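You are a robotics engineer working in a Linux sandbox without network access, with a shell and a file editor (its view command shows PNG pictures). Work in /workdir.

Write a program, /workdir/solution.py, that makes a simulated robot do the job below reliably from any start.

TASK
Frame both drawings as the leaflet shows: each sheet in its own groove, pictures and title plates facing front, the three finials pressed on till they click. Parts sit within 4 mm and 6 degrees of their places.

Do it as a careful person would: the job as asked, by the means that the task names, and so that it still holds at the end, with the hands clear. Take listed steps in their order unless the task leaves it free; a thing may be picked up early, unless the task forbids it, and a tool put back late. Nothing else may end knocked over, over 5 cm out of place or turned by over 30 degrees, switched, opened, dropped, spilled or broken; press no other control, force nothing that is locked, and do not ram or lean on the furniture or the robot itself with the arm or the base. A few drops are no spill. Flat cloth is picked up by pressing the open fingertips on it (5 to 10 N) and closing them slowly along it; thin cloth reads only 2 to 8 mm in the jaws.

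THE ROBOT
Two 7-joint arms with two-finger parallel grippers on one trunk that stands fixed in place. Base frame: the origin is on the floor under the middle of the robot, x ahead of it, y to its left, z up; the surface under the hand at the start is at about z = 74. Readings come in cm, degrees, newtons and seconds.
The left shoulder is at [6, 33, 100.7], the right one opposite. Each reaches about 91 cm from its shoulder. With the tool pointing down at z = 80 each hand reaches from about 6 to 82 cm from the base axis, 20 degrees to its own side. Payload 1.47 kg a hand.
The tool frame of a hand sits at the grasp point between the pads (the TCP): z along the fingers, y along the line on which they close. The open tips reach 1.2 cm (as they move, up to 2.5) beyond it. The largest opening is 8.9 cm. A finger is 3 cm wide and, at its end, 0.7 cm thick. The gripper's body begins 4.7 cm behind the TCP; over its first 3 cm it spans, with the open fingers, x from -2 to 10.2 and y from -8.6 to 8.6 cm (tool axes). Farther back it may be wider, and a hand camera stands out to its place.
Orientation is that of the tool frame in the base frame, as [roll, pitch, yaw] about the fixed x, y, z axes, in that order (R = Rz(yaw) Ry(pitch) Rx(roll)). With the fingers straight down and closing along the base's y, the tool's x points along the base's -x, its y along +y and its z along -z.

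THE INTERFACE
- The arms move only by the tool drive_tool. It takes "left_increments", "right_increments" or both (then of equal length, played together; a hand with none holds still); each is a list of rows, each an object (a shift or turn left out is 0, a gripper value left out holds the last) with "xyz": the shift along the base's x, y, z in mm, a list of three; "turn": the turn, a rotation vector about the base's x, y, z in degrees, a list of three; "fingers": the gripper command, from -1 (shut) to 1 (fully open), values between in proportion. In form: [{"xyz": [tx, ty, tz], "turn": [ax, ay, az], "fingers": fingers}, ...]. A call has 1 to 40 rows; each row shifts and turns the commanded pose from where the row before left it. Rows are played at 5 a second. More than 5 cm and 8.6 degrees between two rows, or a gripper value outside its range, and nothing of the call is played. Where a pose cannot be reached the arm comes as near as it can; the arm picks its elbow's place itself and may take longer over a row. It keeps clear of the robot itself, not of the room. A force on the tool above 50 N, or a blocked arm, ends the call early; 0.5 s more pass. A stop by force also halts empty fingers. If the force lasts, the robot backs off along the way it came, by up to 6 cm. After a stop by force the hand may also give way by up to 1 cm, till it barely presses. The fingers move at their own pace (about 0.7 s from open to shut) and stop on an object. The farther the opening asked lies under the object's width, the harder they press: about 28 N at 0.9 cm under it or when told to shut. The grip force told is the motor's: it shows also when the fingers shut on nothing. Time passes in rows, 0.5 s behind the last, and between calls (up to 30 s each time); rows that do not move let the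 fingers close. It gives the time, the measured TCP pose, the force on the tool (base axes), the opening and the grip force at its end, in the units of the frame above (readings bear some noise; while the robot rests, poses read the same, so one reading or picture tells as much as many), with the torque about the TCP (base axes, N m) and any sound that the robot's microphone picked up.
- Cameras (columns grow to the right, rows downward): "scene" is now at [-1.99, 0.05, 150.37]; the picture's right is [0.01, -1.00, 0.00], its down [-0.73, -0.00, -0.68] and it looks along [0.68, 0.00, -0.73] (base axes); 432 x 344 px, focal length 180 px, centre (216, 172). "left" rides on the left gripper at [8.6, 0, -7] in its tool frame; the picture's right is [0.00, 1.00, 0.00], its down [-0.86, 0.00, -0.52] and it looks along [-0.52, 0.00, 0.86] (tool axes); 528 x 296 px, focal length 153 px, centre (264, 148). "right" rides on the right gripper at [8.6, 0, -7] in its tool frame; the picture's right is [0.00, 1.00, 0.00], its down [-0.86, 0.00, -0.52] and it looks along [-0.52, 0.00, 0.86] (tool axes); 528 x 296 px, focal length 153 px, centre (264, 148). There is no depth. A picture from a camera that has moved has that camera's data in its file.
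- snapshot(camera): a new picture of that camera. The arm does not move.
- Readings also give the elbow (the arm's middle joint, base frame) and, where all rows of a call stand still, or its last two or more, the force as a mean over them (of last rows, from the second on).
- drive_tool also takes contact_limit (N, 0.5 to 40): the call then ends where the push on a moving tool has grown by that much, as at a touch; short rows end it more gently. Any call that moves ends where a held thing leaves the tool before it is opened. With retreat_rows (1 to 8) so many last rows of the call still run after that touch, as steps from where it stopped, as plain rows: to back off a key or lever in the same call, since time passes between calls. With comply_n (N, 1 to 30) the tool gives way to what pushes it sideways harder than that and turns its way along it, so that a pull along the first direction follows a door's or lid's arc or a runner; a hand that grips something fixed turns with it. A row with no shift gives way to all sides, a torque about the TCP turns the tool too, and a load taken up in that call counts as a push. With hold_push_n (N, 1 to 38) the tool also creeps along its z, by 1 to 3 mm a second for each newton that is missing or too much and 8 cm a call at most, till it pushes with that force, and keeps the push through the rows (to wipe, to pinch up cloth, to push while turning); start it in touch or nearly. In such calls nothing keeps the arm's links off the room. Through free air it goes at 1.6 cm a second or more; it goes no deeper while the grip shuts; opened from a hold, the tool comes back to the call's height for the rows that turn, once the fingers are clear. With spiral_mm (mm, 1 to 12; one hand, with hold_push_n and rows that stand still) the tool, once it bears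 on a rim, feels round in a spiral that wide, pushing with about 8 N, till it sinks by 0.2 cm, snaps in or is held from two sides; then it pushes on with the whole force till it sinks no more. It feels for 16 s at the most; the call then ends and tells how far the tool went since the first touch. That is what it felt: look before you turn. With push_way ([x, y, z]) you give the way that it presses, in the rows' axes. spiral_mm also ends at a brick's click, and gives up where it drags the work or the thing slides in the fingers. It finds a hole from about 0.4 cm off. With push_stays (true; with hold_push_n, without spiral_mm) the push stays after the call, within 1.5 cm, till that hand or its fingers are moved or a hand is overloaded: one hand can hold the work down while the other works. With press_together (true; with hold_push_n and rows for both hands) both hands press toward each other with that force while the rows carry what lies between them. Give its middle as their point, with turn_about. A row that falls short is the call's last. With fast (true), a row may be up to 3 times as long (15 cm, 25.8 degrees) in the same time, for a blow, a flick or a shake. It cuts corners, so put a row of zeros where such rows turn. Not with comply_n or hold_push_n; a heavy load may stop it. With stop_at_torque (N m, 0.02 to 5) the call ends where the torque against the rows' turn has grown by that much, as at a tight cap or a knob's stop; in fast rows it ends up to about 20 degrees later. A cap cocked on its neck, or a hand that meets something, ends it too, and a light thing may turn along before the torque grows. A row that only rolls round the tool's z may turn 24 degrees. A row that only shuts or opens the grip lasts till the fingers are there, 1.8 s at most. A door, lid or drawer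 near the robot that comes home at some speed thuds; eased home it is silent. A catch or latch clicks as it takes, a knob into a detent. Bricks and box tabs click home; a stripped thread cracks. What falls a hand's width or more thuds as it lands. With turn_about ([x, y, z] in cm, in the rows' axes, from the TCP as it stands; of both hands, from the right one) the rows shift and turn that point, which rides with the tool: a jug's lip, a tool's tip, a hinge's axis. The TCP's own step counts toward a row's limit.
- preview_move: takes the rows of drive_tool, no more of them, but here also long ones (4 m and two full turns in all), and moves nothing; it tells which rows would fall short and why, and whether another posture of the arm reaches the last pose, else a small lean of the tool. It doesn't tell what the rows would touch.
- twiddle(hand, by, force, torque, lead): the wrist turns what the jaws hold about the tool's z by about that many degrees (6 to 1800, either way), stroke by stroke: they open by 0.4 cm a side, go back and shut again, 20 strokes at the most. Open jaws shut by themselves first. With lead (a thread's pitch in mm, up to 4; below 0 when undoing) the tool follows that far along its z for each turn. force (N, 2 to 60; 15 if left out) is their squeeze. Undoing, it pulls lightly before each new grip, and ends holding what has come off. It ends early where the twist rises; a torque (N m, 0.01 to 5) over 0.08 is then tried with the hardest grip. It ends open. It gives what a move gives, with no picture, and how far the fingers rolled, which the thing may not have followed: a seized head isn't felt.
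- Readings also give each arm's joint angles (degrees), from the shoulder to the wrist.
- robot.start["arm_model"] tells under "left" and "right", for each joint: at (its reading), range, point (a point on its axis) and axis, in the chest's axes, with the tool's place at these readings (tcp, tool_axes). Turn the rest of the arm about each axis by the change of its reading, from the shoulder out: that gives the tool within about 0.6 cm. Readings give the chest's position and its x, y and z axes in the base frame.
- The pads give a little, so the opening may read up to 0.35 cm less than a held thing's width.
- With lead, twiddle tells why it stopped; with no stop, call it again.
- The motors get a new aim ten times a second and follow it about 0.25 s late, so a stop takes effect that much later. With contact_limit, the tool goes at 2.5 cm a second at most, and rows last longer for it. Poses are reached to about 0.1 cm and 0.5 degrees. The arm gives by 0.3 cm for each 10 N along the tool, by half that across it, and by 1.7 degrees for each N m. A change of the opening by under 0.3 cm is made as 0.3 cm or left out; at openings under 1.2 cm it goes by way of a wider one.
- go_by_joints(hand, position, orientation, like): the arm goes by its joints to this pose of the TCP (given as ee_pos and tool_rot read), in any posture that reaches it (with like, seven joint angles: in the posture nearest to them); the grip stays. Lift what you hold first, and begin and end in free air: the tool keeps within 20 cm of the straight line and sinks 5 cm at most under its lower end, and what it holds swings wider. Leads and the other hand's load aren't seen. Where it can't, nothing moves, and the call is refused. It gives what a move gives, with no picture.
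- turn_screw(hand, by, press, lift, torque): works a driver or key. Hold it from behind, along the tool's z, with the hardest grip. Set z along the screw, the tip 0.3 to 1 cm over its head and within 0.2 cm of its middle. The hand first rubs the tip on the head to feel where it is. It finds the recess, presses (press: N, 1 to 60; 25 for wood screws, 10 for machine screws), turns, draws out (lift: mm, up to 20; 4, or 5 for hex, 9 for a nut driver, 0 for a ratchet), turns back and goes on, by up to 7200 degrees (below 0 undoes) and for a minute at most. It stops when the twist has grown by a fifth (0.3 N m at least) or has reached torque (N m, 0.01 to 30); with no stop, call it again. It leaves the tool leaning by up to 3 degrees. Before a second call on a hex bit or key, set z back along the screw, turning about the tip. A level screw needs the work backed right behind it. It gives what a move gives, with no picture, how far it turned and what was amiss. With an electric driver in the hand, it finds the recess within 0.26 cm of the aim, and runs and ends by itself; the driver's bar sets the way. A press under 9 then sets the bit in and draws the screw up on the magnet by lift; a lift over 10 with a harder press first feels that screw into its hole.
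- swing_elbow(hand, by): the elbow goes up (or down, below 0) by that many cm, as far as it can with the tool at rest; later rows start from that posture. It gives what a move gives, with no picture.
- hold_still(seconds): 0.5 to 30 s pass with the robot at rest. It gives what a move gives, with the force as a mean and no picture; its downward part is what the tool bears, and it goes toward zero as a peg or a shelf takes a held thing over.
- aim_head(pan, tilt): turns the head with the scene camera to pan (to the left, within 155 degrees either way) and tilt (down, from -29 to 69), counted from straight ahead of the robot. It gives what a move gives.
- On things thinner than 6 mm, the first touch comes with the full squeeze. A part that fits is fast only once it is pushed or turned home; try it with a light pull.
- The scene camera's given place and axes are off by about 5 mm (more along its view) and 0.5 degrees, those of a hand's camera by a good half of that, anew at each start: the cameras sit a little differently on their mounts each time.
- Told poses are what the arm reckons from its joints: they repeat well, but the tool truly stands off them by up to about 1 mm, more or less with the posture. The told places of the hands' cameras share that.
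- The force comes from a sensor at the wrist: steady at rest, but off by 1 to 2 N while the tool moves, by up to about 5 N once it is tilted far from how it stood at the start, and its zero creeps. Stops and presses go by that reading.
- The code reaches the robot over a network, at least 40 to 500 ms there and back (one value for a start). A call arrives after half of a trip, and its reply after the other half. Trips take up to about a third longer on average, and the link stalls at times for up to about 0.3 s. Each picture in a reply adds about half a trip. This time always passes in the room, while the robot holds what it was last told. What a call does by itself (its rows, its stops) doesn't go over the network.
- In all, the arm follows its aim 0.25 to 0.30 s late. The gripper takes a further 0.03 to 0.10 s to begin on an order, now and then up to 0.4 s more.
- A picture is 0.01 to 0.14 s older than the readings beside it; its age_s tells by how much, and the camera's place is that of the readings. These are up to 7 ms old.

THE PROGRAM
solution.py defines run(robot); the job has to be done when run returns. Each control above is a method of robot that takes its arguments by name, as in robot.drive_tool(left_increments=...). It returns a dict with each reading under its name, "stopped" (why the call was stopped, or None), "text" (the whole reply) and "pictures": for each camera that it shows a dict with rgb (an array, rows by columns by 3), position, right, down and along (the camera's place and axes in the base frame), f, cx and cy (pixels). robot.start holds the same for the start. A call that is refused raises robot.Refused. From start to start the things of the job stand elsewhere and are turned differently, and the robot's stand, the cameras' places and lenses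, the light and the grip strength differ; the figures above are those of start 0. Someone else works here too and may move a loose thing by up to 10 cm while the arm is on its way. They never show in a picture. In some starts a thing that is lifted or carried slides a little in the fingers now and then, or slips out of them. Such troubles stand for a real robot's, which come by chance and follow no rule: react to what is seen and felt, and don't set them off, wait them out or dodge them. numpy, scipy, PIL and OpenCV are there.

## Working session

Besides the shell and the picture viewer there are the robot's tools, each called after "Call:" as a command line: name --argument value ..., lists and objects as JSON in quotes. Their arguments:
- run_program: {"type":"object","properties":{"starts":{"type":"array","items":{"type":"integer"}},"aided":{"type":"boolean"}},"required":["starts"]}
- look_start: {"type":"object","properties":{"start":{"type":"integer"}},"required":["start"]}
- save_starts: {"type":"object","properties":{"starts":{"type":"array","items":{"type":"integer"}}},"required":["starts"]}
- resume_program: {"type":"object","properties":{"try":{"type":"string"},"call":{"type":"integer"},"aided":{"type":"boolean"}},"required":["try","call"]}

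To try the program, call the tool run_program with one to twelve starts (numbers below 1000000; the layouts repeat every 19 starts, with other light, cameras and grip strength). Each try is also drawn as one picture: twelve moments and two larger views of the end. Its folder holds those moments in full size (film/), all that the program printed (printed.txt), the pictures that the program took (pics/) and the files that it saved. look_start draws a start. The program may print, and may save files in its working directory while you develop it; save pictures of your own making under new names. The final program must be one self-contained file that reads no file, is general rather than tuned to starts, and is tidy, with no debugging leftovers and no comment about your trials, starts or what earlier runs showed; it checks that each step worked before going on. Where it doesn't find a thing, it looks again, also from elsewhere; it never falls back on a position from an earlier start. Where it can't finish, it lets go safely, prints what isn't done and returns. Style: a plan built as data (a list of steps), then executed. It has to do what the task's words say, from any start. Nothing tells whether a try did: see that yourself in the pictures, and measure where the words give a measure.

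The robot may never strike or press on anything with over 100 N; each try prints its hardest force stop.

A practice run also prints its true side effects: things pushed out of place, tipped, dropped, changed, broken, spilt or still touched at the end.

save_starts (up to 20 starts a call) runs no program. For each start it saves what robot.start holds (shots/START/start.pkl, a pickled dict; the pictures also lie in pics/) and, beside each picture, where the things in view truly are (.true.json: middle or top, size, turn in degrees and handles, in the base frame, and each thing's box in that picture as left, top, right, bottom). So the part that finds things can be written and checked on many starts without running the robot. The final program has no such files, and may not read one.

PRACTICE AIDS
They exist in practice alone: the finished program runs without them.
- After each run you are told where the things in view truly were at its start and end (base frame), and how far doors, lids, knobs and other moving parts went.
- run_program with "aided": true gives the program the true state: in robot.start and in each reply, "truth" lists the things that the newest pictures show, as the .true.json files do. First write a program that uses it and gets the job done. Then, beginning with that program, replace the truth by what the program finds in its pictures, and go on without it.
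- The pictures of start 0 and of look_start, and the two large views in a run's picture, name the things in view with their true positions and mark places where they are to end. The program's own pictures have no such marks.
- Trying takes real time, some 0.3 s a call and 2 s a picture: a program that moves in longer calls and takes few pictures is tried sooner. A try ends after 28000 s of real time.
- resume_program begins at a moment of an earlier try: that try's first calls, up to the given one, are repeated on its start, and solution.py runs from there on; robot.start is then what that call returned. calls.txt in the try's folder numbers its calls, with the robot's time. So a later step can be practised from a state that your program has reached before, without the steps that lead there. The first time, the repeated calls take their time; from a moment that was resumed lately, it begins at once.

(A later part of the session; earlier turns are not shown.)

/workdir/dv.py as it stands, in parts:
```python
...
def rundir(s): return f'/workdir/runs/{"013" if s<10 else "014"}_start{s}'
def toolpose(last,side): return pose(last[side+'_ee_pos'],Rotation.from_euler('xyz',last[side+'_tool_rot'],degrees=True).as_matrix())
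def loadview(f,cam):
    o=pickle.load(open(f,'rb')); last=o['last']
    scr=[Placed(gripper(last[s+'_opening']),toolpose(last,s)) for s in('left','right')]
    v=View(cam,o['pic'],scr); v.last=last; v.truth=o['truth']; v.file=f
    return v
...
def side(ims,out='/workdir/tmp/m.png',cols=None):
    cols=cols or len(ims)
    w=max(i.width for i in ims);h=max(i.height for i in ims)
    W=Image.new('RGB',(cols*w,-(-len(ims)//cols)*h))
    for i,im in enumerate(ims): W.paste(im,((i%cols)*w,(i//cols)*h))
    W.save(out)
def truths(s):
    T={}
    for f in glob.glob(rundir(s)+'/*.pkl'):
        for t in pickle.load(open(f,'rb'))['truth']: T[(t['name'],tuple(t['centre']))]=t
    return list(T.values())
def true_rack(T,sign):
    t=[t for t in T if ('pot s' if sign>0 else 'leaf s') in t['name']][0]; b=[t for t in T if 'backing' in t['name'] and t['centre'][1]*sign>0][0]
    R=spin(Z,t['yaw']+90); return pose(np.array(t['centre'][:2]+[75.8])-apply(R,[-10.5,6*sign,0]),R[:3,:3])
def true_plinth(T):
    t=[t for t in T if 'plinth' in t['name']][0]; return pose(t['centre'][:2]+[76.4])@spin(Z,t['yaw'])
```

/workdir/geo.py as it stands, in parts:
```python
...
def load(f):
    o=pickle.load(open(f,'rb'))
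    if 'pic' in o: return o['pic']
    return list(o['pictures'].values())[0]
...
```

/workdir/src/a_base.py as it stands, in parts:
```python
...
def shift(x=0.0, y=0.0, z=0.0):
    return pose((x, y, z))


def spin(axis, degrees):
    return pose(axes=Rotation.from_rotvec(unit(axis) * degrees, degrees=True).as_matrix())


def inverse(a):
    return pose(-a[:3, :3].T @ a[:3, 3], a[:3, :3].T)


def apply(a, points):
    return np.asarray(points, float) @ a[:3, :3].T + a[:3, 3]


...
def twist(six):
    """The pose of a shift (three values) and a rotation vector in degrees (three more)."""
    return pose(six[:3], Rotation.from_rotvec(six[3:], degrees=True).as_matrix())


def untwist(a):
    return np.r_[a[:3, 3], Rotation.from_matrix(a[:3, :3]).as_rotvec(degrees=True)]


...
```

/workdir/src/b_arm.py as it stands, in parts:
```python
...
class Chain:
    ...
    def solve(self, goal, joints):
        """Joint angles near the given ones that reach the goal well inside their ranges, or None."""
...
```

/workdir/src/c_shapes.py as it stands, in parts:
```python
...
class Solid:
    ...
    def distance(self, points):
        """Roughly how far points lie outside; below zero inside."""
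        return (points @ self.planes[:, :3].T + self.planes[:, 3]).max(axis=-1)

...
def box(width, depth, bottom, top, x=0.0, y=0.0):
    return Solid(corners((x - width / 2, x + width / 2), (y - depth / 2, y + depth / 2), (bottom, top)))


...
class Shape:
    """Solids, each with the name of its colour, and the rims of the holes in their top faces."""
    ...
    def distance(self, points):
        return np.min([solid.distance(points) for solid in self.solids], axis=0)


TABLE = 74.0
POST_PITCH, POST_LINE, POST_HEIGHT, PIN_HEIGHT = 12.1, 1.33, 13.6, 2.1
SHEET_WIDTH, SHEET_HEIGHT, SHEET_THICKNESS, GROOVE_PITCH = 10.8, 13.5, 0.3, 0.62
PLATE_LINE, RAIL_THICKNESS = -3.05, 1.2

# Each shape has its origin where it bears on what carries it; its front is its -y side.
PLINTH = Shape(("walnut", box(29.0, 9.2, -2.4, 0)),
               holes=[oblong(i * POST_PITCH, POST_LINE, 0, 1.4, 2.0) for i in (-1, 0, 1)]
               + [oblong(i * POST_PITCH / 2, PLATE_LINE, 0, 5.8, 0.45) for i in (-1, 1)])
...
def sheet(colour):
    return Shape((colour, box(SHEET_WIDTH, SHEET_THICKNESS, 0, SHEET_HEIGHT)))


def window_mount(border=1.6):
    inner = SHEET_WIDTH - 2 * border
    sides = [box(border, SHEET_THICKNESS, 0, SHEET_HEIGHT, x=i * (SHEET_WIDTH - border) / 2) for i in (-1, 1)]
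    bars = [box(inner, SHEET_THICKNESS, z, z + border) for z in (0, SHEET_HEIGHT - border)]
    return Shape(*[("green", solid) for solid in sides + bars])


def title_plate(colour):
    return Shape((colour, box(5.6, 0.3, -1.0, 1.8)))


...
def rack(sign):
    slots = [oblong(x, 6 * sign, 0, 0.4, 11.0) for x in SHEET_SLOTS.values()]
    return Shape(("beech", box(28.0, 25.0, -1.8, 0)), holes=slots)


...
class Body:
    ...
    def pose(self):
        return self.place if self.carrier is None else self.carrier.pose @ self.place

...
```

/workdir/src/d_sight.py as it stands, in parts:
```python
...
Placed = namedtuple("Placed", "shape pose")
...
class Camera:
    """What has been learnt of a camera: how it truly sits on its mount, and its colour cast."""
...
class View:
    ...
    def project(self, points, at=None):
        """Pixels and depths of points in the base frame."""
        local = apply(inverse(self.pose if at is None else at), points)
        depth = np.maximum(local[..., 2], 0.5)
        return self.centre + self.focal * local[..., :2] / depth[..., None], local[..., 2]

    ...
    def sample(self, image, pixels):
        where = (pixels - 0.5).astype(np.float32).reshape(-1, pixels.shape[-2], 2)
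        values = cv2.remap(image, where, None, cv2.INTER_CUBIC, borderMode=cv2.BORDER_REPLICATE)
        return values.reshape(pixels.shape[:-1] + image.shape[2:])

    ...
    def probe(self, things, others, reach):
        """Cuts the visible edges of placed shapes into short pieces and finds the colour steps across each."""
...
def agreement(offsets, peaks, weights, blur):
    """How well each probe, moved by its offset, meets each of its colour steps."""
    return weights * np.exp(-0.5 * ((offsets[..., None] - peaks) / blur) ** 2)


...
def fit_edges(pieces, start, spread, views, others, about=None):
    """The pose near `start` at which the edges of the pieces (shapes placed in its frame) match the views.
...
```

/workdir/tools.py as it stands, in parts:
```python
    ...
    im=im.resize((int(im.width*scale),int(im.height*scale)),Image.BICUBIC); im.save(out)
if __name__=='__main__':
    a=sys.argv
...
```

View /workdir/tmp/m.png

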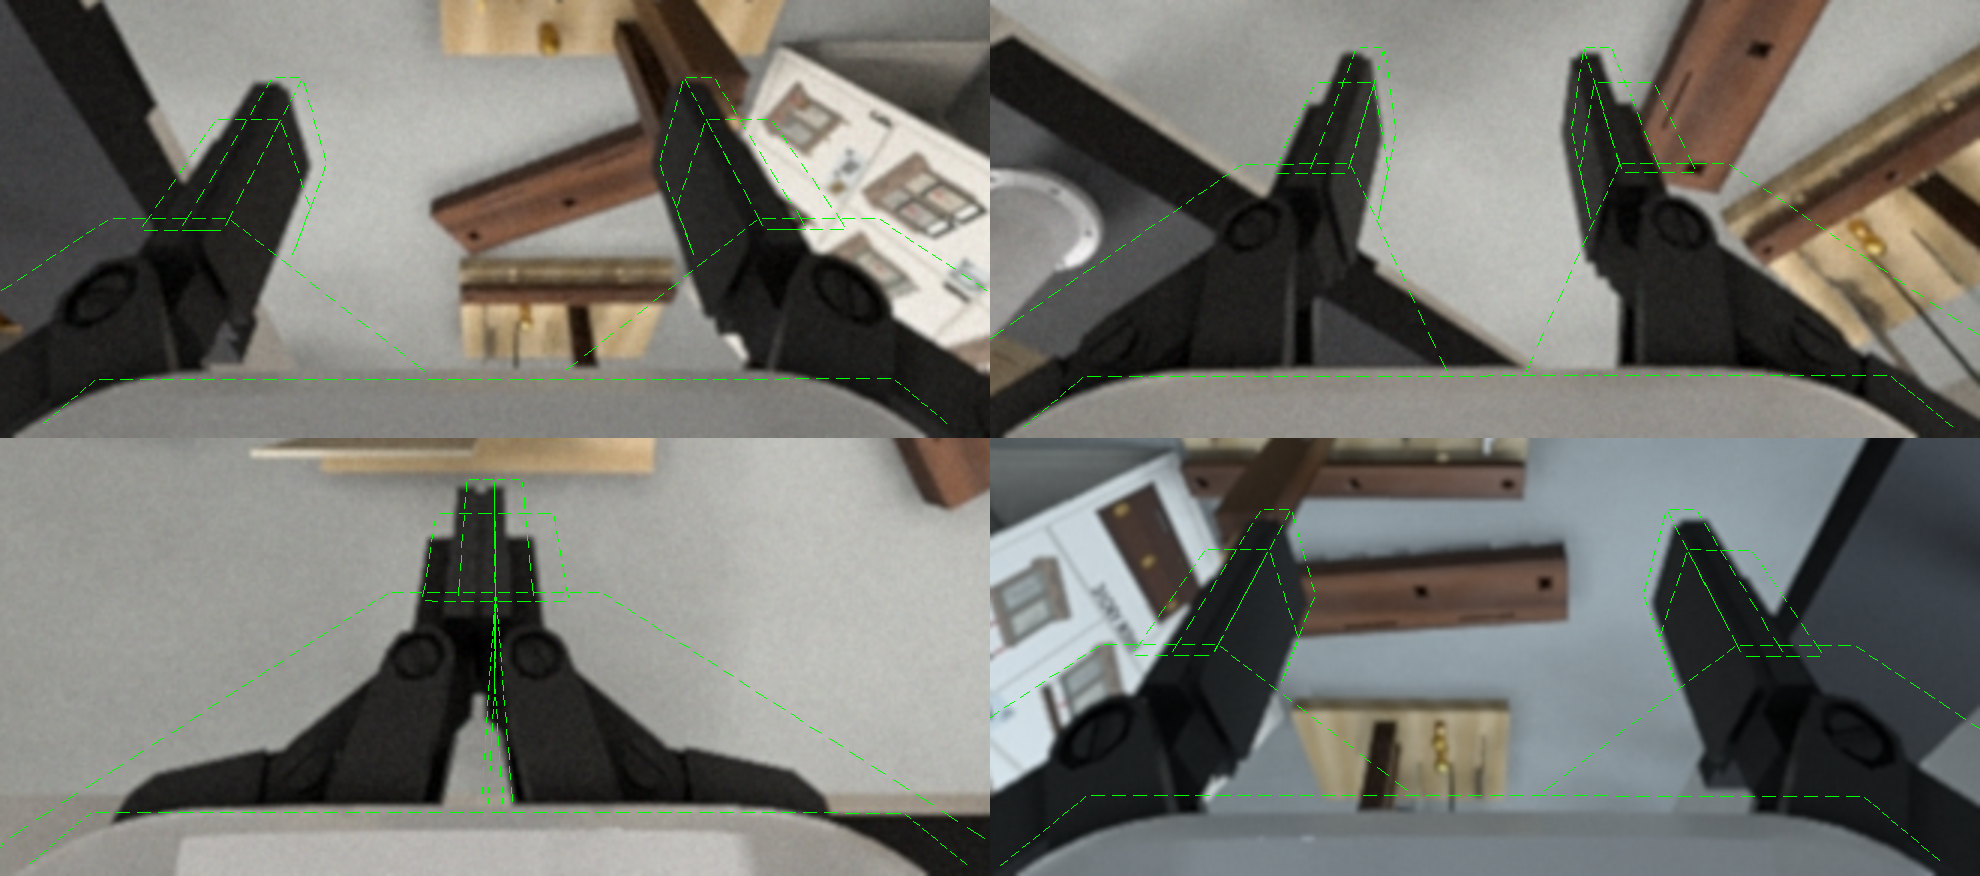

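```bash
cd /workdir; cat >> src/d_sight.py <<'E'


MOUNT_DOUBT = np.array([0.3, 0.3, 0.4, 0.35, 0.35, 0.35])
ARM_DOUBT = np.array([0.05, 0.05, 0.05, 0.08, 0.08, 0.08])
ON_TABLE = np.array([1.0, 1.0, 0.02, 0.02, 0.02, 2.0])


def calibrate(camera, sightings):
    """Finds how a camera sits on its mount. A sighting is a thing's pose, its spread and its matches in some views.

    The spread is None for the fingers, which ride with the camera. Returns the things' corrected poses.
    """
    views = list({id(match[0]): match[0] for _, _, matches in sightings for match in matches}.values())
    spreads = np.array([MOUNT_DOUBT] + [ARM_DOUBT] * len(views)
                       + [np.zeros(6) if spread is None else spread for _, spread, _ in sightings])
    x = np.zeros_like(spreads)
    for blur in (6.0, 2.0, 1.0, 0.6, 0.5, 0.5):
        changes = [twist(six) for six in x * spreads]
        system, pull = np.eye(x.size), -x.ravel()
        for thing, (at, spread, matches) in enumerate(sightings, 1 + len(views)):
            at = at @ changes[thing]
            for view, local, pixels, normals, weight in matches:
                shot = 1 + views.index(view)
                eye = view.told @ changes[0] @ (np.eye(4) if spread is None else changes[shot])
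                points = apply(at, local)
                miss = ((pixels - view.project(points, eye)[0]) * normals).sum(axis=1)
                slope = np.zeros((len(points),) + x.shape)
                slope[:, 0] = -view.slope(points, normals, eye, eye)
                slope[:, shot] = 0 if spread is None else slope[:, 0]
                slope[:, thing] = view.slope(points, normals, at, eye)
                slope = (slope * spreads).reshape(len(points), -1)
                weighted = slope.T * (weight / (1 + (miss / blur) ** 2) / 0.6 ** 2)
                system += weighted @ slope
                pull += weighted @ miss
        x += np.linalg.solve(system, pull).reshape(x.shape)
    camera.offset = twist(x[0] * spreads[0])
    return [at @ twist(six) for (at, _, _), six in zip(sightings, (x * spreads)[1 + len(views):])]
E
cat > t/cal1.py <<'E'
from dv import *
I=np.eye(4)
def stock(R,sign):
    out=[]
    for k,x in SHEET_SLOTS.items():
        if k!='pane': out.append(Placed(sheet('x'),R@shift(x,6*sign,-1.4)@spin(Z,-90)))
    out.append(Placed(POST,R@shift(2,-4*sign,0)@spin(Z,-90)))
    if sign>0: out.append(Placed(POST,R@shift(2,-9.8,0)@spin(Z,-90)))
    else: out.append(Placed(Shape(('x',box(28,5,-1.8,2))),R@shift(0,9.9,0)))
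    return out
res={}
for s in range(19):
    T=truths(s); P=true_plinth(T)
    for sd,sign in(('left',1),('right',-1)):
        cam=Camera(sd); V=[loadview(f'{rundir(s)}/{sd}{n}.pkl',cam) for n in'0123']
        R=true_rack(T,sign); RK=rack(sign); oth=stock(R,sign)+stock(true_rack(T,-sign),-sign)
        Pe,Re=P,R; t0=time.time()
        for it in range(2):
            sp=[.3,.3,.3,.4,.4,.6] if it==0 else [.1]*3+[.15]*3
            mR=[m for v in V for m in fit_edges([(RK,I)],Re,sp,[v],oth+[Placed(PLINTH,Pe)]).matches]
            mP=[m for v in V for m in fit_edges([(PLINTH,I)],Pe,sp,[v],oth+[Placed(RK,Re)]).matches]
            Re,Pe=calibrate(cam,[(Re,ON_TABLE,mR),(Pe,ON_TABLE,mP)])
        print(s,sd,untwist(cam.offset),'R',untwist(inverse(R)@Re)[[0,1,5]],'P',np.r_[Pe[:2,3]-P[:2,3],untwist(inverse(P)@Pe)[5]],f'{time.time()-t0:.1f}')
        res[s,sd]=(cam.offset,Re,Pe)
pickle.dump(res,open('tmp/cal.pkl','wb'))
E
./py t/cal1.py
```

```text
0 left [-0.04  0.14 -0.44  0.17 -0.06  0.24] R [ 0.02 -0.07  0.09] P [-0.05 -0.22 -0.62] 0.4
0 right [-0.29  0.03 -0.18  0.01  0.02 -0.04] R [ 0.15 -0.14  0.27] P [-0.07  0.14 -0.18] 0.4
1 left [ 0.46  0.35 -0.37  0.28 -0.21  0.02] R [-0.1  -0.07 -0.18] P [-0.26 -0.17 -0.48] 0.4
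1 right [-0.21  0.07 -0.57 -0.37  0.22 -0.2 ] R [ 0.06 -0.2   0.26] P [-0.06  0.13  0.1 ] 0.4
2 left [-0.37 -0.12 -0.17  0.31 -0.02  0.18] R [0.04 0.07 0.21] P [ 0.03 -0.01 -0.31] 0.4
2 right [-0.07 -0.05 -0.12 -0.12  0.3  -0.22] R [-0.01 -0.18  0.11] P [-0.17  0.1   0.17] 0.4
3 left [ 0.19  0.34 -0.02  0.08 -0.09  0.22] R [ 0.06 -0.01 -0.14] P [ 0.03 -0.06 -0.21] 0.4
3 right [ 0.11  0.33 -0.15  0.1   0.22 -0.17] R [ 0.24 -0.1   0.31] P [0.08 0.19 0.35] 0.3
4 left [ 0.39  0.5  -0.85  0.23  0.03  0.12] R [-0.02 -0.07 -0.06] P [-0.14 -0.16  0.08] 0.4
4 right [-0.26  0.22 -0.5   0.06  0.2  -0.32] R [-0.09 -0.18  0.64] P [-0.22  0.04  0.43] 0.4
5 left [0.15 0.3  0.3  0.17 0.09 0.34] R [-0.01 -0.08  0.09] P [-0.05 -0.19  0.12] 0.4
5 right [ 0.05 -0.14  0.08  0.29  0.13 -0.23] R [-0.   -0.2   0.66] P [-0.01  0.11  0.54] 0.3
6 left [ 0.2   0.24 -0.24  0.11  0.15  0.28] R [-0.04  0.01 -0.11] P [-0.16 -0.04 -0.1 ] 0.4
6 right [-0.05 -0.16 -0.35 -0.06  0.29 -0.11] R [ 0.   -0.07  0.31] P [-0.25  0.2   0.6 ] 0.3
7 left [ 0.08  0.03  0.03  0.22 -0.07 -0.04] R [-0.04 -0.04 -0.28] P [-0.34 -0.09 -0.13] 0.4
7 right [ 0.01 -0.05  0.23  0.15  0.   -0.04] R [ 0.13 -0.1   0.21] P [-0.08  0.24  0.86] 0.3
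8 left [-0.09  0.38 -0.19  0.26 -0.25  0.13] R [-0.04  0.01 -0.04] P [-0.15 -0.15 -0.58] 0.4
8 right [-0.04  0.05 -0.12  0.    0.32 -0.25] R [ 0.12 -0.01  0.24] P [-0.01  0.15  0.12] 0.4
9 left [-0.24  0.03 -0.11  0.45 -0.21  0.16] R [-0.15 -0.16 -0.44] P [-0.15 -0.14 -0.37] 0.4
9 right [ 0.21  0.08 -0.15 -0.08  0.28 -0.14] R [ 0.02 -0.1  -0.05] P [-0.02  0.17  0.01] 0.3
10 left [-0.03  0.16  0.24  0.44 -0.25  0.15] R [0.07 0.08 0.14] P [-0.05 -0.03  0.16] 0.4
10 right [ 0.05  0.06  0.04  0.02  0.35 -0.37] R [ 0.06 -0.07 -0.01] P [-0.03  0.23  0.48] 0.4
11 left [-0.06  0.44  0.21  0.32 -0.22  0.44] R [ 0.1  -0.13  0.09] P [-0.03 -0.21 -1.07] 0.3
11 right [ 0.28  0.04 -0.31  0.03  0.18 -0.2 ] R [-0.03 -0.18  0.19] P [-0.12  0.12 -0.46] 0.4
12 left [-0.04  0.01 -0.2   0.04 -0.45 -0.04] R [-0.   -0.01  0.05] P [ 0.01 -0.06 -0.39] 0.4
12 right [-0.1   0.46  0.11  0.06  0.08 -0.36] R [-0.01 -0.12  0.19] P [-0.1   0.21  0.18] 0.3
13 left [ 0.1   0.27 -0.33 -0.18 -0.14  0.23] R [0.14 0.1  0.06] P [ 0.11 -0.03 -0.16] 0.4
13 right [-0.09  0.57  0.1   0.12  0.28 -0.21] R [ 0.18 -0.    0.09] P [0.06 0.23 0.59] 0.3
14 left [ 0.3  -0.02 -0.14  0.3  -0.11  0.35] R [ 0.08  0.   -0.47] P [ 0.1  -0.03 -0.21] 0.3
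14 right [-0.15 -0.03 -0.44  0.21  0.21 -0.08] R [-0.    0.01  0.35] P [-0.05  0.32  0.7 ] 0.3
15 left [ 0.3   0.01 -0.83  0.21 -0.25  0.26] R [-0.09  0.08  0.32] P [-0.1  -0.09  0.29] 0.3
15 right [-0.1   0.22 -0.31 -0.12  0.07 -0.21] R [-0.01 -0.15  0.04] P [-0.09  0.22  0.68] 0.3
16 left [ 0.02  0.48 -0.06  0.4  -0.23  0.04] R [ 0.02 -0.14 -0.3 ] P [-0.11 -0.06 -0.34] 0.3
16 right [ 0.    0.2  -0.47  0.1   0.15 -0.02] R [ 0.23 -0.2   0.32] P [0.02 0.16 0.44] 0.3
17 left [-0.15  0.49 -0.34  0.41  0.    0.28] R [ 0.02 -0.07 -0.1 ] P [-0.02 -0.09 -0.29] 0.3
17 right [-0.3  -0.05  0.13  0.09  0.52  0.  ] R [ 0.06 -0.24 -0.15] P [-0.09  0.25  0.5 ] 0.3
18 left [ 0.16  0.33 -0.16  0.48 -0.52  0.02] R [ 0.11 -0.1  -0.19] P [-0.12 -0.27 -0.  ] 0.4
18 right [-0.12  0.26 -0.25  0.06  0.53 -0.07] R [ 0.18 -0.15  0.31] P [0.02 0.15 0.74] 0.4
```

```bash
cd /workdir; cat > t/cal2.py <<'E'
from dv import *
from collections import defaultdict
exec(open('t/cal1.py').read().split('res={}')[0].split('from dv import *')[1])
res=pickle.load(open('tmp/cal.pkl','rb'))
acc=defaultdict(list)
def edge_res(tag,shape,at,v,oth):
    p=v.probe([Placed(shape,at)],oth,3)
    if p is None: return
    loc=apply(inverse(at),p.points); J=v.slope(p.points,p.normals,at)[:,:3]
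    met=agreement(np.zeros(len(loc)),p.peaks,p.weights,1.2); k=met.argmax(1); r=p.peaks[np.arange(len(k)),k]
    for l,j,x,w in zip(loc,J,r,met.max(1)):
        if w<.2: continue
        a,b=shape.edges[:,0],shape.edges[:,1]; d=b-a; t=np.clip(((l-a)*d).sum(1)/(d*d).sum(1),0,1)
        e=np.linalg.norm(a+t[:,None]*d-l,axis=1).argmin(); acc[tag,tuple(((a[e]+b[e])/2).round(2)+0),int(np.abs(d[e]).argmax())].append((*j,x,w))
for (s,sd),(off,Re,Pe) in res.items():
    sign=1 if sd=='left' else -1; T=truths(s)
    cam=Camera(sd); cam.offset=off
    oth=stock(Re,sign)+stock(true_rack(T,-sign),-sign)
    for n in'0123':
        v=loadview(f'{rundir(s)}/{sd}{n}.pkl',cam)
        edge_res('rack'+sd[0],rack(sign),Re,v,oth+[Placed(PLINTH,Pe)]); edge_res('plinth',PLINTH,Pe,v,oth+[Placed(rack(sign),Re)])
for k in sorted(acc):
    A=np.array(acc[k]); ax=[i for i in range(3) if i!=k[2]]
    if len(A)<40 or k[2]==2: continue
    J=A[:,ax]; w=A[:,4]
    x=np.linalg.solve((J.T*w)@J+np.diag([1,100]),J.T@(w*A[:,3]))
    print(k[0],np.array(k[1]),'xyz'[ax[0]],f'{x[0]:+.2f} z {x[1]:+.2f} n {len(A)} rms {np.sqrt(np.average((A[:,3]-J@x)**2,weights=w)):.2f}')
E
./py t/cal2.py
```

```text
plinth [-14.5   0.   -2.4] x +0.04 z +0.08 n 142 rms 0.27
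plinth [-14.5   0.    0. ] x -0.03 z +0.00 n 567 rms 0.33
plinth [-12.8    1.33   0.  ] x -0.09 z -0.07 n 174 rms 0.40
plinth [-12.1    0.33   0.  ] y +0.11 z -0.00 n 128 rms 0.40
plinth [-12.1    2.33   0.  ] y +0.03 z -0.06 n 123 rms 0.25
plinth [-11.4    1.33   0.  ] x -0.17 z +0.01 n 179 rms 0.37
plinth [-8.95 -3.05  0.  ] x -0.07 z -0.05 n 105 rms 0.44
plinth [-6.05 -3.28  0.  ] y -0.05 z -0.03 n 405 rms 0.40
plinth [-6.05 -2.82  0.  ] y -0.03 z -0.03 n 405 rms 0.25
plinth [-3.15 -3.05  0.  ] x -0.06 z -0.00 n 114 rms 0.37
plinth [-0.7   1.33  0.  ] x +0.06 z -0.03 n 183 rms 0.37
plinth [ 0.  -4.6 -2.4] y +0.03 z +0.27 n 800 rms 0.31
plinth [ 0.  -4.6  0. ] y -0.00 z -0.02 n 1780 rms 0.23
plinth [0.   0.33 0.  ] y +0.15 z -0.03 n 115 rms 0.28
plinth [0.   2.33 0.  ] y +0.00 z -0.07 n 116 rms 0.26
plinth [ 0.   4.6 -2.4] y -0.01 z +0.25 n 841 rms 0.25
plinth [0.  4.6 0. ] y +0.02 z -0.01 n 1800 rms 0.26
plinth [0.7  1.33 0.  ] x -0.08 z -0.02 n 184 rms 0.37
plinth [ 3.15 -3.05  0.  ] x +0.05 z -0.01 n 114 rms 0.35
plinth [ 6.05 -3.28  0.  ] y -0.06 z -0.03 n 392 rms 0.31
plinth [ 6.05 -2.82  0.  ] y -0.04 z -0.04 n 397 rms 0.24
plinth [ 8.95 -3.05  0.  ] x +0.04 z -0.05 n 100 rms 0.40
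plinth [11.4   1.33  0.  ] x +0.18 z -0.02 n 160 rms 0.33
plinth [12.1   0.33  0.  ] y +0.14 z -0.02 n 115 rms 0.26
plinth [12.1   2.33  0.  ] y +0.02 z -0.07 n 122 rms 0.28
plinth [12.8   1.33  0.  ] x +0.08 z -0.08 n 172 rms 0.34
plinth [14.5  0.  -2.4] x -0.02 z +0.15 n 139 rms 0.33
plinth [14.5  0.   0. ] x +0.04 z +0.01 n 582 rms 0.32
rackl [-14.   0.   0.] x +0.10 z +0.06 n 1201 rms 0.35
rackl [-10.5   0.5   0. ] y +0.01 z -0.01 n 55 rms 0.25
rackl [-10.3   6.    0. ] x -0.08 z -0.12 n 613 rms 0.49
rackl [-6.2  6.   0. ] x -0.06 z +0.10 n 361 rms 0.39
rackl [-6.   0.5  0. ] y +0.06 z +0.00 n 57 rms 0.21
rackl [-5.8  6.   0. ] x -0.02 z +0.03 n 298 rms 0.23
rackl [-1.7  6.   0. ] x -0.08 z +0.11 n 640 rms 0.29
rackl [-1.5  0.5  0. ] y -0.04 z +0.07 n 76 rms 0.21
rackl [-1.5 11.5  0. ] y +0.10 z +0.04 n 60 rms 0.31
rackl [-1.3  6.   0. ] x +0.02 z +0.00 n 638 rms 0.30
rackl [  0.  -12.5   0. ] y -0.04 z +0.07 n 1049 rms 0.21
rackl [ 0.  12.5 -1.8] y +0.03 z +0.00 n 218 rms 0.15
rackl [ 0.  12.5  0. ] y +0.05 z +0.16 n 954 rms 0.27
rackl [2.8 6.  0. ] x +0.02 z -0.01 n 572 rms 0.28
rackl [3.  0.5 0. ] y +0.04 z -0.01 n 56 rms 0.22
rackl [14.  0.  0.] x -0.06 z +0.05 n 1124 rms 0.36
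rackr [-14.   0.   0.] x +0.06 z +0.04 n 910 rms 0.26
rackr [-10.5  -0.5   0. ] y +0.13 z -0.00 n 57 rms 0.46
rackr [-10.3  -6.    0. ] x -0.06 z -0.13 n 614 rms 0.60
rackr [-6.2 -6.   0. ] x -0.07 z +0.05 n 355 rms 0.41
rackr [-6.  -0.5  0. ] y +0.12 z -0.03 n 57 rms 0.34
rackr [-5.8 -6.   0. ] x -0.02 z -0.01 n 300 rms 0.17
rackr [-1.7 -6.   0. ] x -0.07 z +0.05 n 649 rms 0.24
rackr [ -1.5 -11.5   0. ] y +0.00 z -0.01 n 57 rms 0.28
rackr [-1.5 -0.5  0. ] y +0.18 z +0.04 n 76 rms 0.41
rackr [-1.3 -6.   0. ] x +0.02 z -0.02 n 645 rms 0.30
rackr [  0.  -12.5  -1.8] y +0.06 z +0.00 n 197 rms 0.13
rackr [  0.  -12.5   0. ] y +0.05 z +0.12 n 950 rms 0.27
rackr [ 2.8 -6.   0. ] x +0.07 z -0.13 n 569 rms 0.23
rackr [ 3.  -0.5  0. ] y +0.13 z -0.02 n 57 rms 0.33
rackr [14.  0.  0.] x +0.06 z -0.12 n 889 rms 0.23
```

```bash
cd /workdir; python - <<'E'
import re
s=open('src/c_shapes.py').read()
s=s.replace('12.1, 1.33, 13.6','12.2, 1.4, 13.6').replace('-3.05, 1.2','-3.1, 1.2').replace('box(29.0, 9.2, -2.4, 0)','box(29.0, 9.2, -2.25, 0)').replace('0, 1.4, 2.0)','0, 1.3, 1.9)').replace('box(28.0, 25.0','box(27.9, 25.0')
open('src/c_shapes.py','w').write(s)
E
./py t/cal1.py > tmp/cal.txt; cat > t/cal3.py <<'E'
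from dv import *
res=pickle.load(open('tmp/cal.pkl','rb'))
for sd in('left','right'):
    A=np.array([untwist(v[0]) for k,v in res.items() if k[1]==sd]); print(sd,A.mean(0),A.std(0))
# mean pictures of the fingers, rectified with the calibrated mounts, on the plane x=1.5 (tool) and y=half
ims=[]
for n,op in(('0',8.9),('1',5),('2',0)):
    acc=[];acc2=[]
    for (s,sd),(off,Re,Pe) in res.items():
        cam=Camera(sd); cam.offset=off; v=loadview(f'{rundir(s)}/{sd}{n}.pkl',cam); T=toolpose(v.last,sd); o=v.last[sd+'_opening']
        for sg in(-1,1):
            a=np.arange(-1,3,.0125); z=np.arange(3.2,-2.3,-.0125)
            Pn=np.stack(np.broadcast_arrays(1.5,sg*(o/2+a[None]),z[:,None]),-1)
            acc.append(v.sample(v.rgb,v.project(apply(T,Pn))[0]))
            x=np.arange(-2,2,.0125)
            Pn=np.stack(np.broadcast_arrays(x[None],sg*(o/2),z[:,None]),-1)
            acc2.append(v.sample(v.rgb,v.project(apply(T,Pn))[0]))
    print(o)
    for ac,x0 in((acc,-1),(acc2,-2))[:2 if op else 1]:
        im=Image.fromarray(np.clip(np.median(ac,0)*1.6,0,255).astype(np.uint8)); D=ImageDraw.Draw(im)
        for g in np.arange(-3,3.1,.5):
            D.line([(g-x0)*80,0,(g-x0)*80,440],fill=(255,0,0) if g%1==0 else (0,120,255)); D.line([0,(3.2-g)*80,320,(3.2-g)*80],fill=(255,0,0) if g%1==0 else (0,120,255))
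            if g%1==0: D.text(((g-x0)*80+2,0),f'{g:g}',fill='yellow'); D.text((0,(3.2-g)*80),f'{g:g}',fill='yellow')
        ims.append(im)
side(ims)
E
./py t/cal3.py
```

```text
left [ 0.04  0.15 -0.15  0.15 -0.07  0.12] [0.21 0.19 0.3  0.16 0.17 0.13]
right [-0.    0.07 -0.1  -0.02  0.14 -0.11] [0.14 0.19 0.23 0.13 0.15 0.1 ]
8.89
4.99
0.0
```

View /workdir/tmp/m.png

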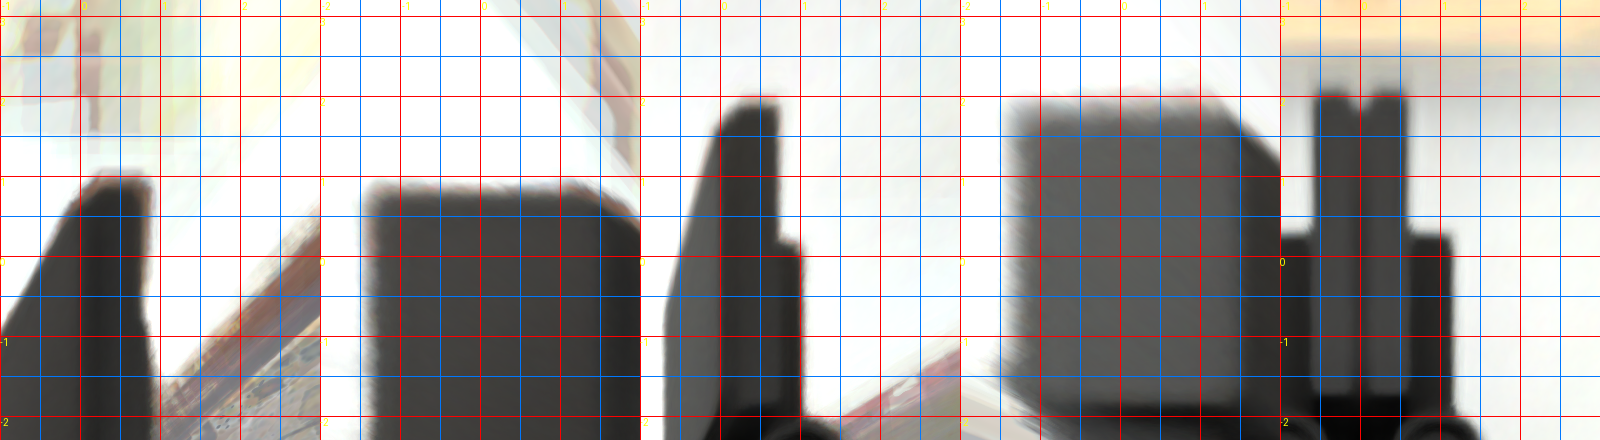

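```bash
cd /workdir; cat > t/col1.py <<'E'
from dv import *
from collections import defaultdict
res=pickle.load(open('tmp/cal.pkl','rb'))
rng=np.random.default_rng(0)
def true_things(T):
    out=[]
    for t in T:
        n=t['name']; P=pose(t['centre'])@spin(Z,t['yaw'])
        if t['tilt']>3: continue
        if 'post' in n: out.append(Placed(POST,P@shift(0,0,-7.1)))
        elif 'rail' in n: out.append(Placed(RAIL,P@shift(0,0,-.6))); out.append(Placed(Shape(('x',box(28,5,-2,0))),P@shift(0,0,-.6)))
        elif 'finial' in n: out.append(Placed(FINIAL,P@shift(0,0,-1.5)))
        elif 'plate' in n: out.append(Placed(title_plate('plate'+n[0]),P@shift(0,0,-.4)))
        elif 'mount' in n: out.append(Placed(window_mount(),P@shift(0,0,-6.75)))
        elif 'plinth' not in n: out.append(Placed(sheet({'gl':'glass','po':'cream','le':'blue','ba':'board'}[n[:2]]),P@shift(0,0,-6.75)))
    return out
def labels(v,things):
    lab=np.zeros(v.rgb.shape[:2],np.uint8); names=['bg']
    g=np.stack(np.meshgrid(np.arange(v.size[0])+.5,np.arange(v.size[1])+.5),-1)
    d=np.concatenate([(g-v.centre)/v.focal,np.ones(g.shape[:2]+(1,))],-1)@v.pose[:3,:3].T; e=v.pose[:3,3]
    t=(74-e[2])/np.minimum(d[...,2],-1e-6); W=e+t[...,None]*d
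    depth=np.where((W[...,0]>26)&(W[...,0]<75)&(abs(W[...,1])<45),t,1e9); lab[depth<1e8]=1; names.append('table'); glass=np.zeros(lab.shape,bool); gd=np.full(lab.shape,1e9)
    for sh,at in things+v.screens:
        b=inverse(at); le=apply(b,e)
        for c,so in zip(sh.colours,sh.solids):
            px,dp=v.project(apply(at,so.corners))
            if dp.max()<0 or so.distance(le)<0: continue
            lo=np.clip(px.min(0),0,v.size).astype(int); hi=np.clip(px.max(0)+1,0,v.size).astype(int)
            if dp.min()<1: lo=(0,0);hi=v.size
            sl=np.s_[lo[1]:hi[1],lo[0]:hi[0]]; ld=d[sl]@b[:3,:3].T
            a=so.planes[:,:3]@le+so.planes[:,3]; k=ld@so.planes[:,:3].T; tt=-a/np.where(abs(k)<1e-9,1e-9,k)
            en=np.where(k<0,tt,0).max(-1); ex=np.where(k>=0,tt,1e9).min(-1); hit=(en<ex)&(en<depth[sl])
            if c=='glass': gd[sl][hit]=en[hit]; continue
            if c not in names: names.append(c)
            lab[sl][hit]=names.index(c); depth[sl][hit]=en[hit]
    return lab,names,gd<depth
if __name__=='__main__':
  acc=defaultdict(list); wh=[]
  for (s,sd),(off,Re,Pe) in res.items():
    sign=1 if sd=='left' else -1; T=truths(s)
    cam=Camera(sd); cam.offset=off
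    th=true_things(T)+[Placed(PLINTH,Pe),Placed(rack(sign),Re),Placed(rack(-sign),true_rack(T,-sign))]
    ws=[]
    for n in'P0123':
        v=loadview(f'{rundir(s)}/{sd}{n}.pkl',cam); lab,names,gl=labels(v,th); rgb=cv2.GaussianBlur(v.rgb,(0,0),.7)
        w=np.median(rgb[lab==1],0); ws.append(np.r_[w[1],100*np.log(w[0]/w[1]),100*np.log(w[2]/w[1])])
        for i,c in enumerate(names):
          for g in(0,1):
            m=cv2.erode(((lab==i)&(gl==g)).astype(np.uint8),np.ones((3,3) if 'plate' in c else (5,5)))>0
            px=rgb[m]
            if len(px): acc[c+'+g'*g].append(px[rng.integers(len(px),size=min(len(px),100))]/w)
    if s<4: print(s,sd,np.array(ws).round(0).ravel())
  pickle.dump({k:np.vstack(v) for k,v in acc.items()},open('tmp/col.pkl','wb'))
  for k,a in acc.items():
    a=np.log(np.vstack(a)+.05); f=np.c_[a.mean(1),a[:,0]-a[:,2],a[:,1]-(a[:,0]+a[:,2])/2]
    print(f'{k:10s}',len(f),*[np.percentile(f[:,i],[5,50,95]) for i in range(3)])
E
./py t/col1.py
```

```text
0 left [164.   1.  -4. 171.   1.  -4. 158.   1.  -4. 168.   1.  -4. 162.   1.  -4.]
0 right [177.  -3.  -1. 151.  -2.  -2. 150.  -2.  -2. 170.  -3.  -1. 167.  -3.  -1.]
1 left [151.  -2.  -1. 160.  -2.  -1. 156.  -2.  -1. 163.  -2.  -1. 196.  -2.  -1.]
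1 right [191.  -2.   1. 182.  -2.   1. 173.  -2.   1. 187.  -2.   1. 189.  -2.   1.]
2 left [130.  -1.  -1. 147.  -1.  -1. 117.  -0.  -1. 148.  -0.  -1. 154.  -0.  -1.]
2 right [152.  -9.   4. 135.  -9.   4. 148.  -8.   4. 158.  -9.   4. 182.  -8.   4.]
3 left [130.  -3.  -0. 140.  -2.  -0. 140.  -2.  -1. 135.  -2.  -0. 130.  -2.  -1.]
3 right [165.  -5.   3. 188.  -5.   3. 175.  -5.   3. 181.  -5.   3. 191.  -5.   3.]
bg         19000 [-1.03 -0.14  0.32] [-0.05  0.01  0.29] [-0.02 -0.    0.02]
table      19000 [-0.14  0.05  0.17] [-0.01 -0.    0.01] [-0.    0.    0.01]
walnut     19000 [-1.53 -0.71 -0.33] [0.24 0.5  0.68] [-0.07 -0.06  0.02]
beech      19000 [-0.52 -0.08  0.11] [0.29 0.37 0.46] [0.03 0.04 0.06]
beech+g    18952 [-0.35 -0.19 -0.03] [0.27 0.34 0.39] [0.05 0.06 0.07]
green      8194 [-1.45 -1.18 -0.61] [-0.16 -0.06  0.21] [0.07 0.15 0.2 ]
cream      7740 [-0.67 -0.49  0.08] [0.14 0.27 0.32] [0.02 0.03 0.04]
board      19000 [-0.95 -0.79 -0.64] [0.56 0.61 0.66] [-0.03 -0.01  0.  ]
board+g    6250 [-0.86 -0.73 -0.61] [0.3  0.38 0.43] [-0.02 -0.    0.02]
plateg     1100 [-0.79 -0.47 -0.01] [0.54 0.82 1.23] [0.11 0.2  0.29]
plates     1122 [-0.42 -0.16  0.23] [0.06 0.14 0.34] [-0.01  0.    0.04]
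black      19000 [-1.86 -0.49  0.15] [-0.02  0.03  0.2 ] [-0.02 -0.    0.02]
walnut+g   1073 [-0.88 -0.64 -0.37] [0.03 0.37 0.51] [0.01 0.04 0.08]
x          6977 [-0.63 -0.3  -0.07] [0.28 0.34 0.42] [0.03 0.04 0.06]
gold       970 [-0.85 -0.29  0.29] [0.41 0.98 1.54] [0.13 0.26 0.39]
bg+g       2853 [-0.33 -0.18 -0.11] [-0.04 -0.02  0.11] [0.01 0.02 0.03]
blue       7721 [-0.76 -0.6  -0.03] [-0.02  0.1   0.15] [-0.01  0.    0.02]
table+g    1799 [-0.3  -0.2  -0.12] [-0.03 -0.02  0.09] [0.01 0.02 0.02]
```

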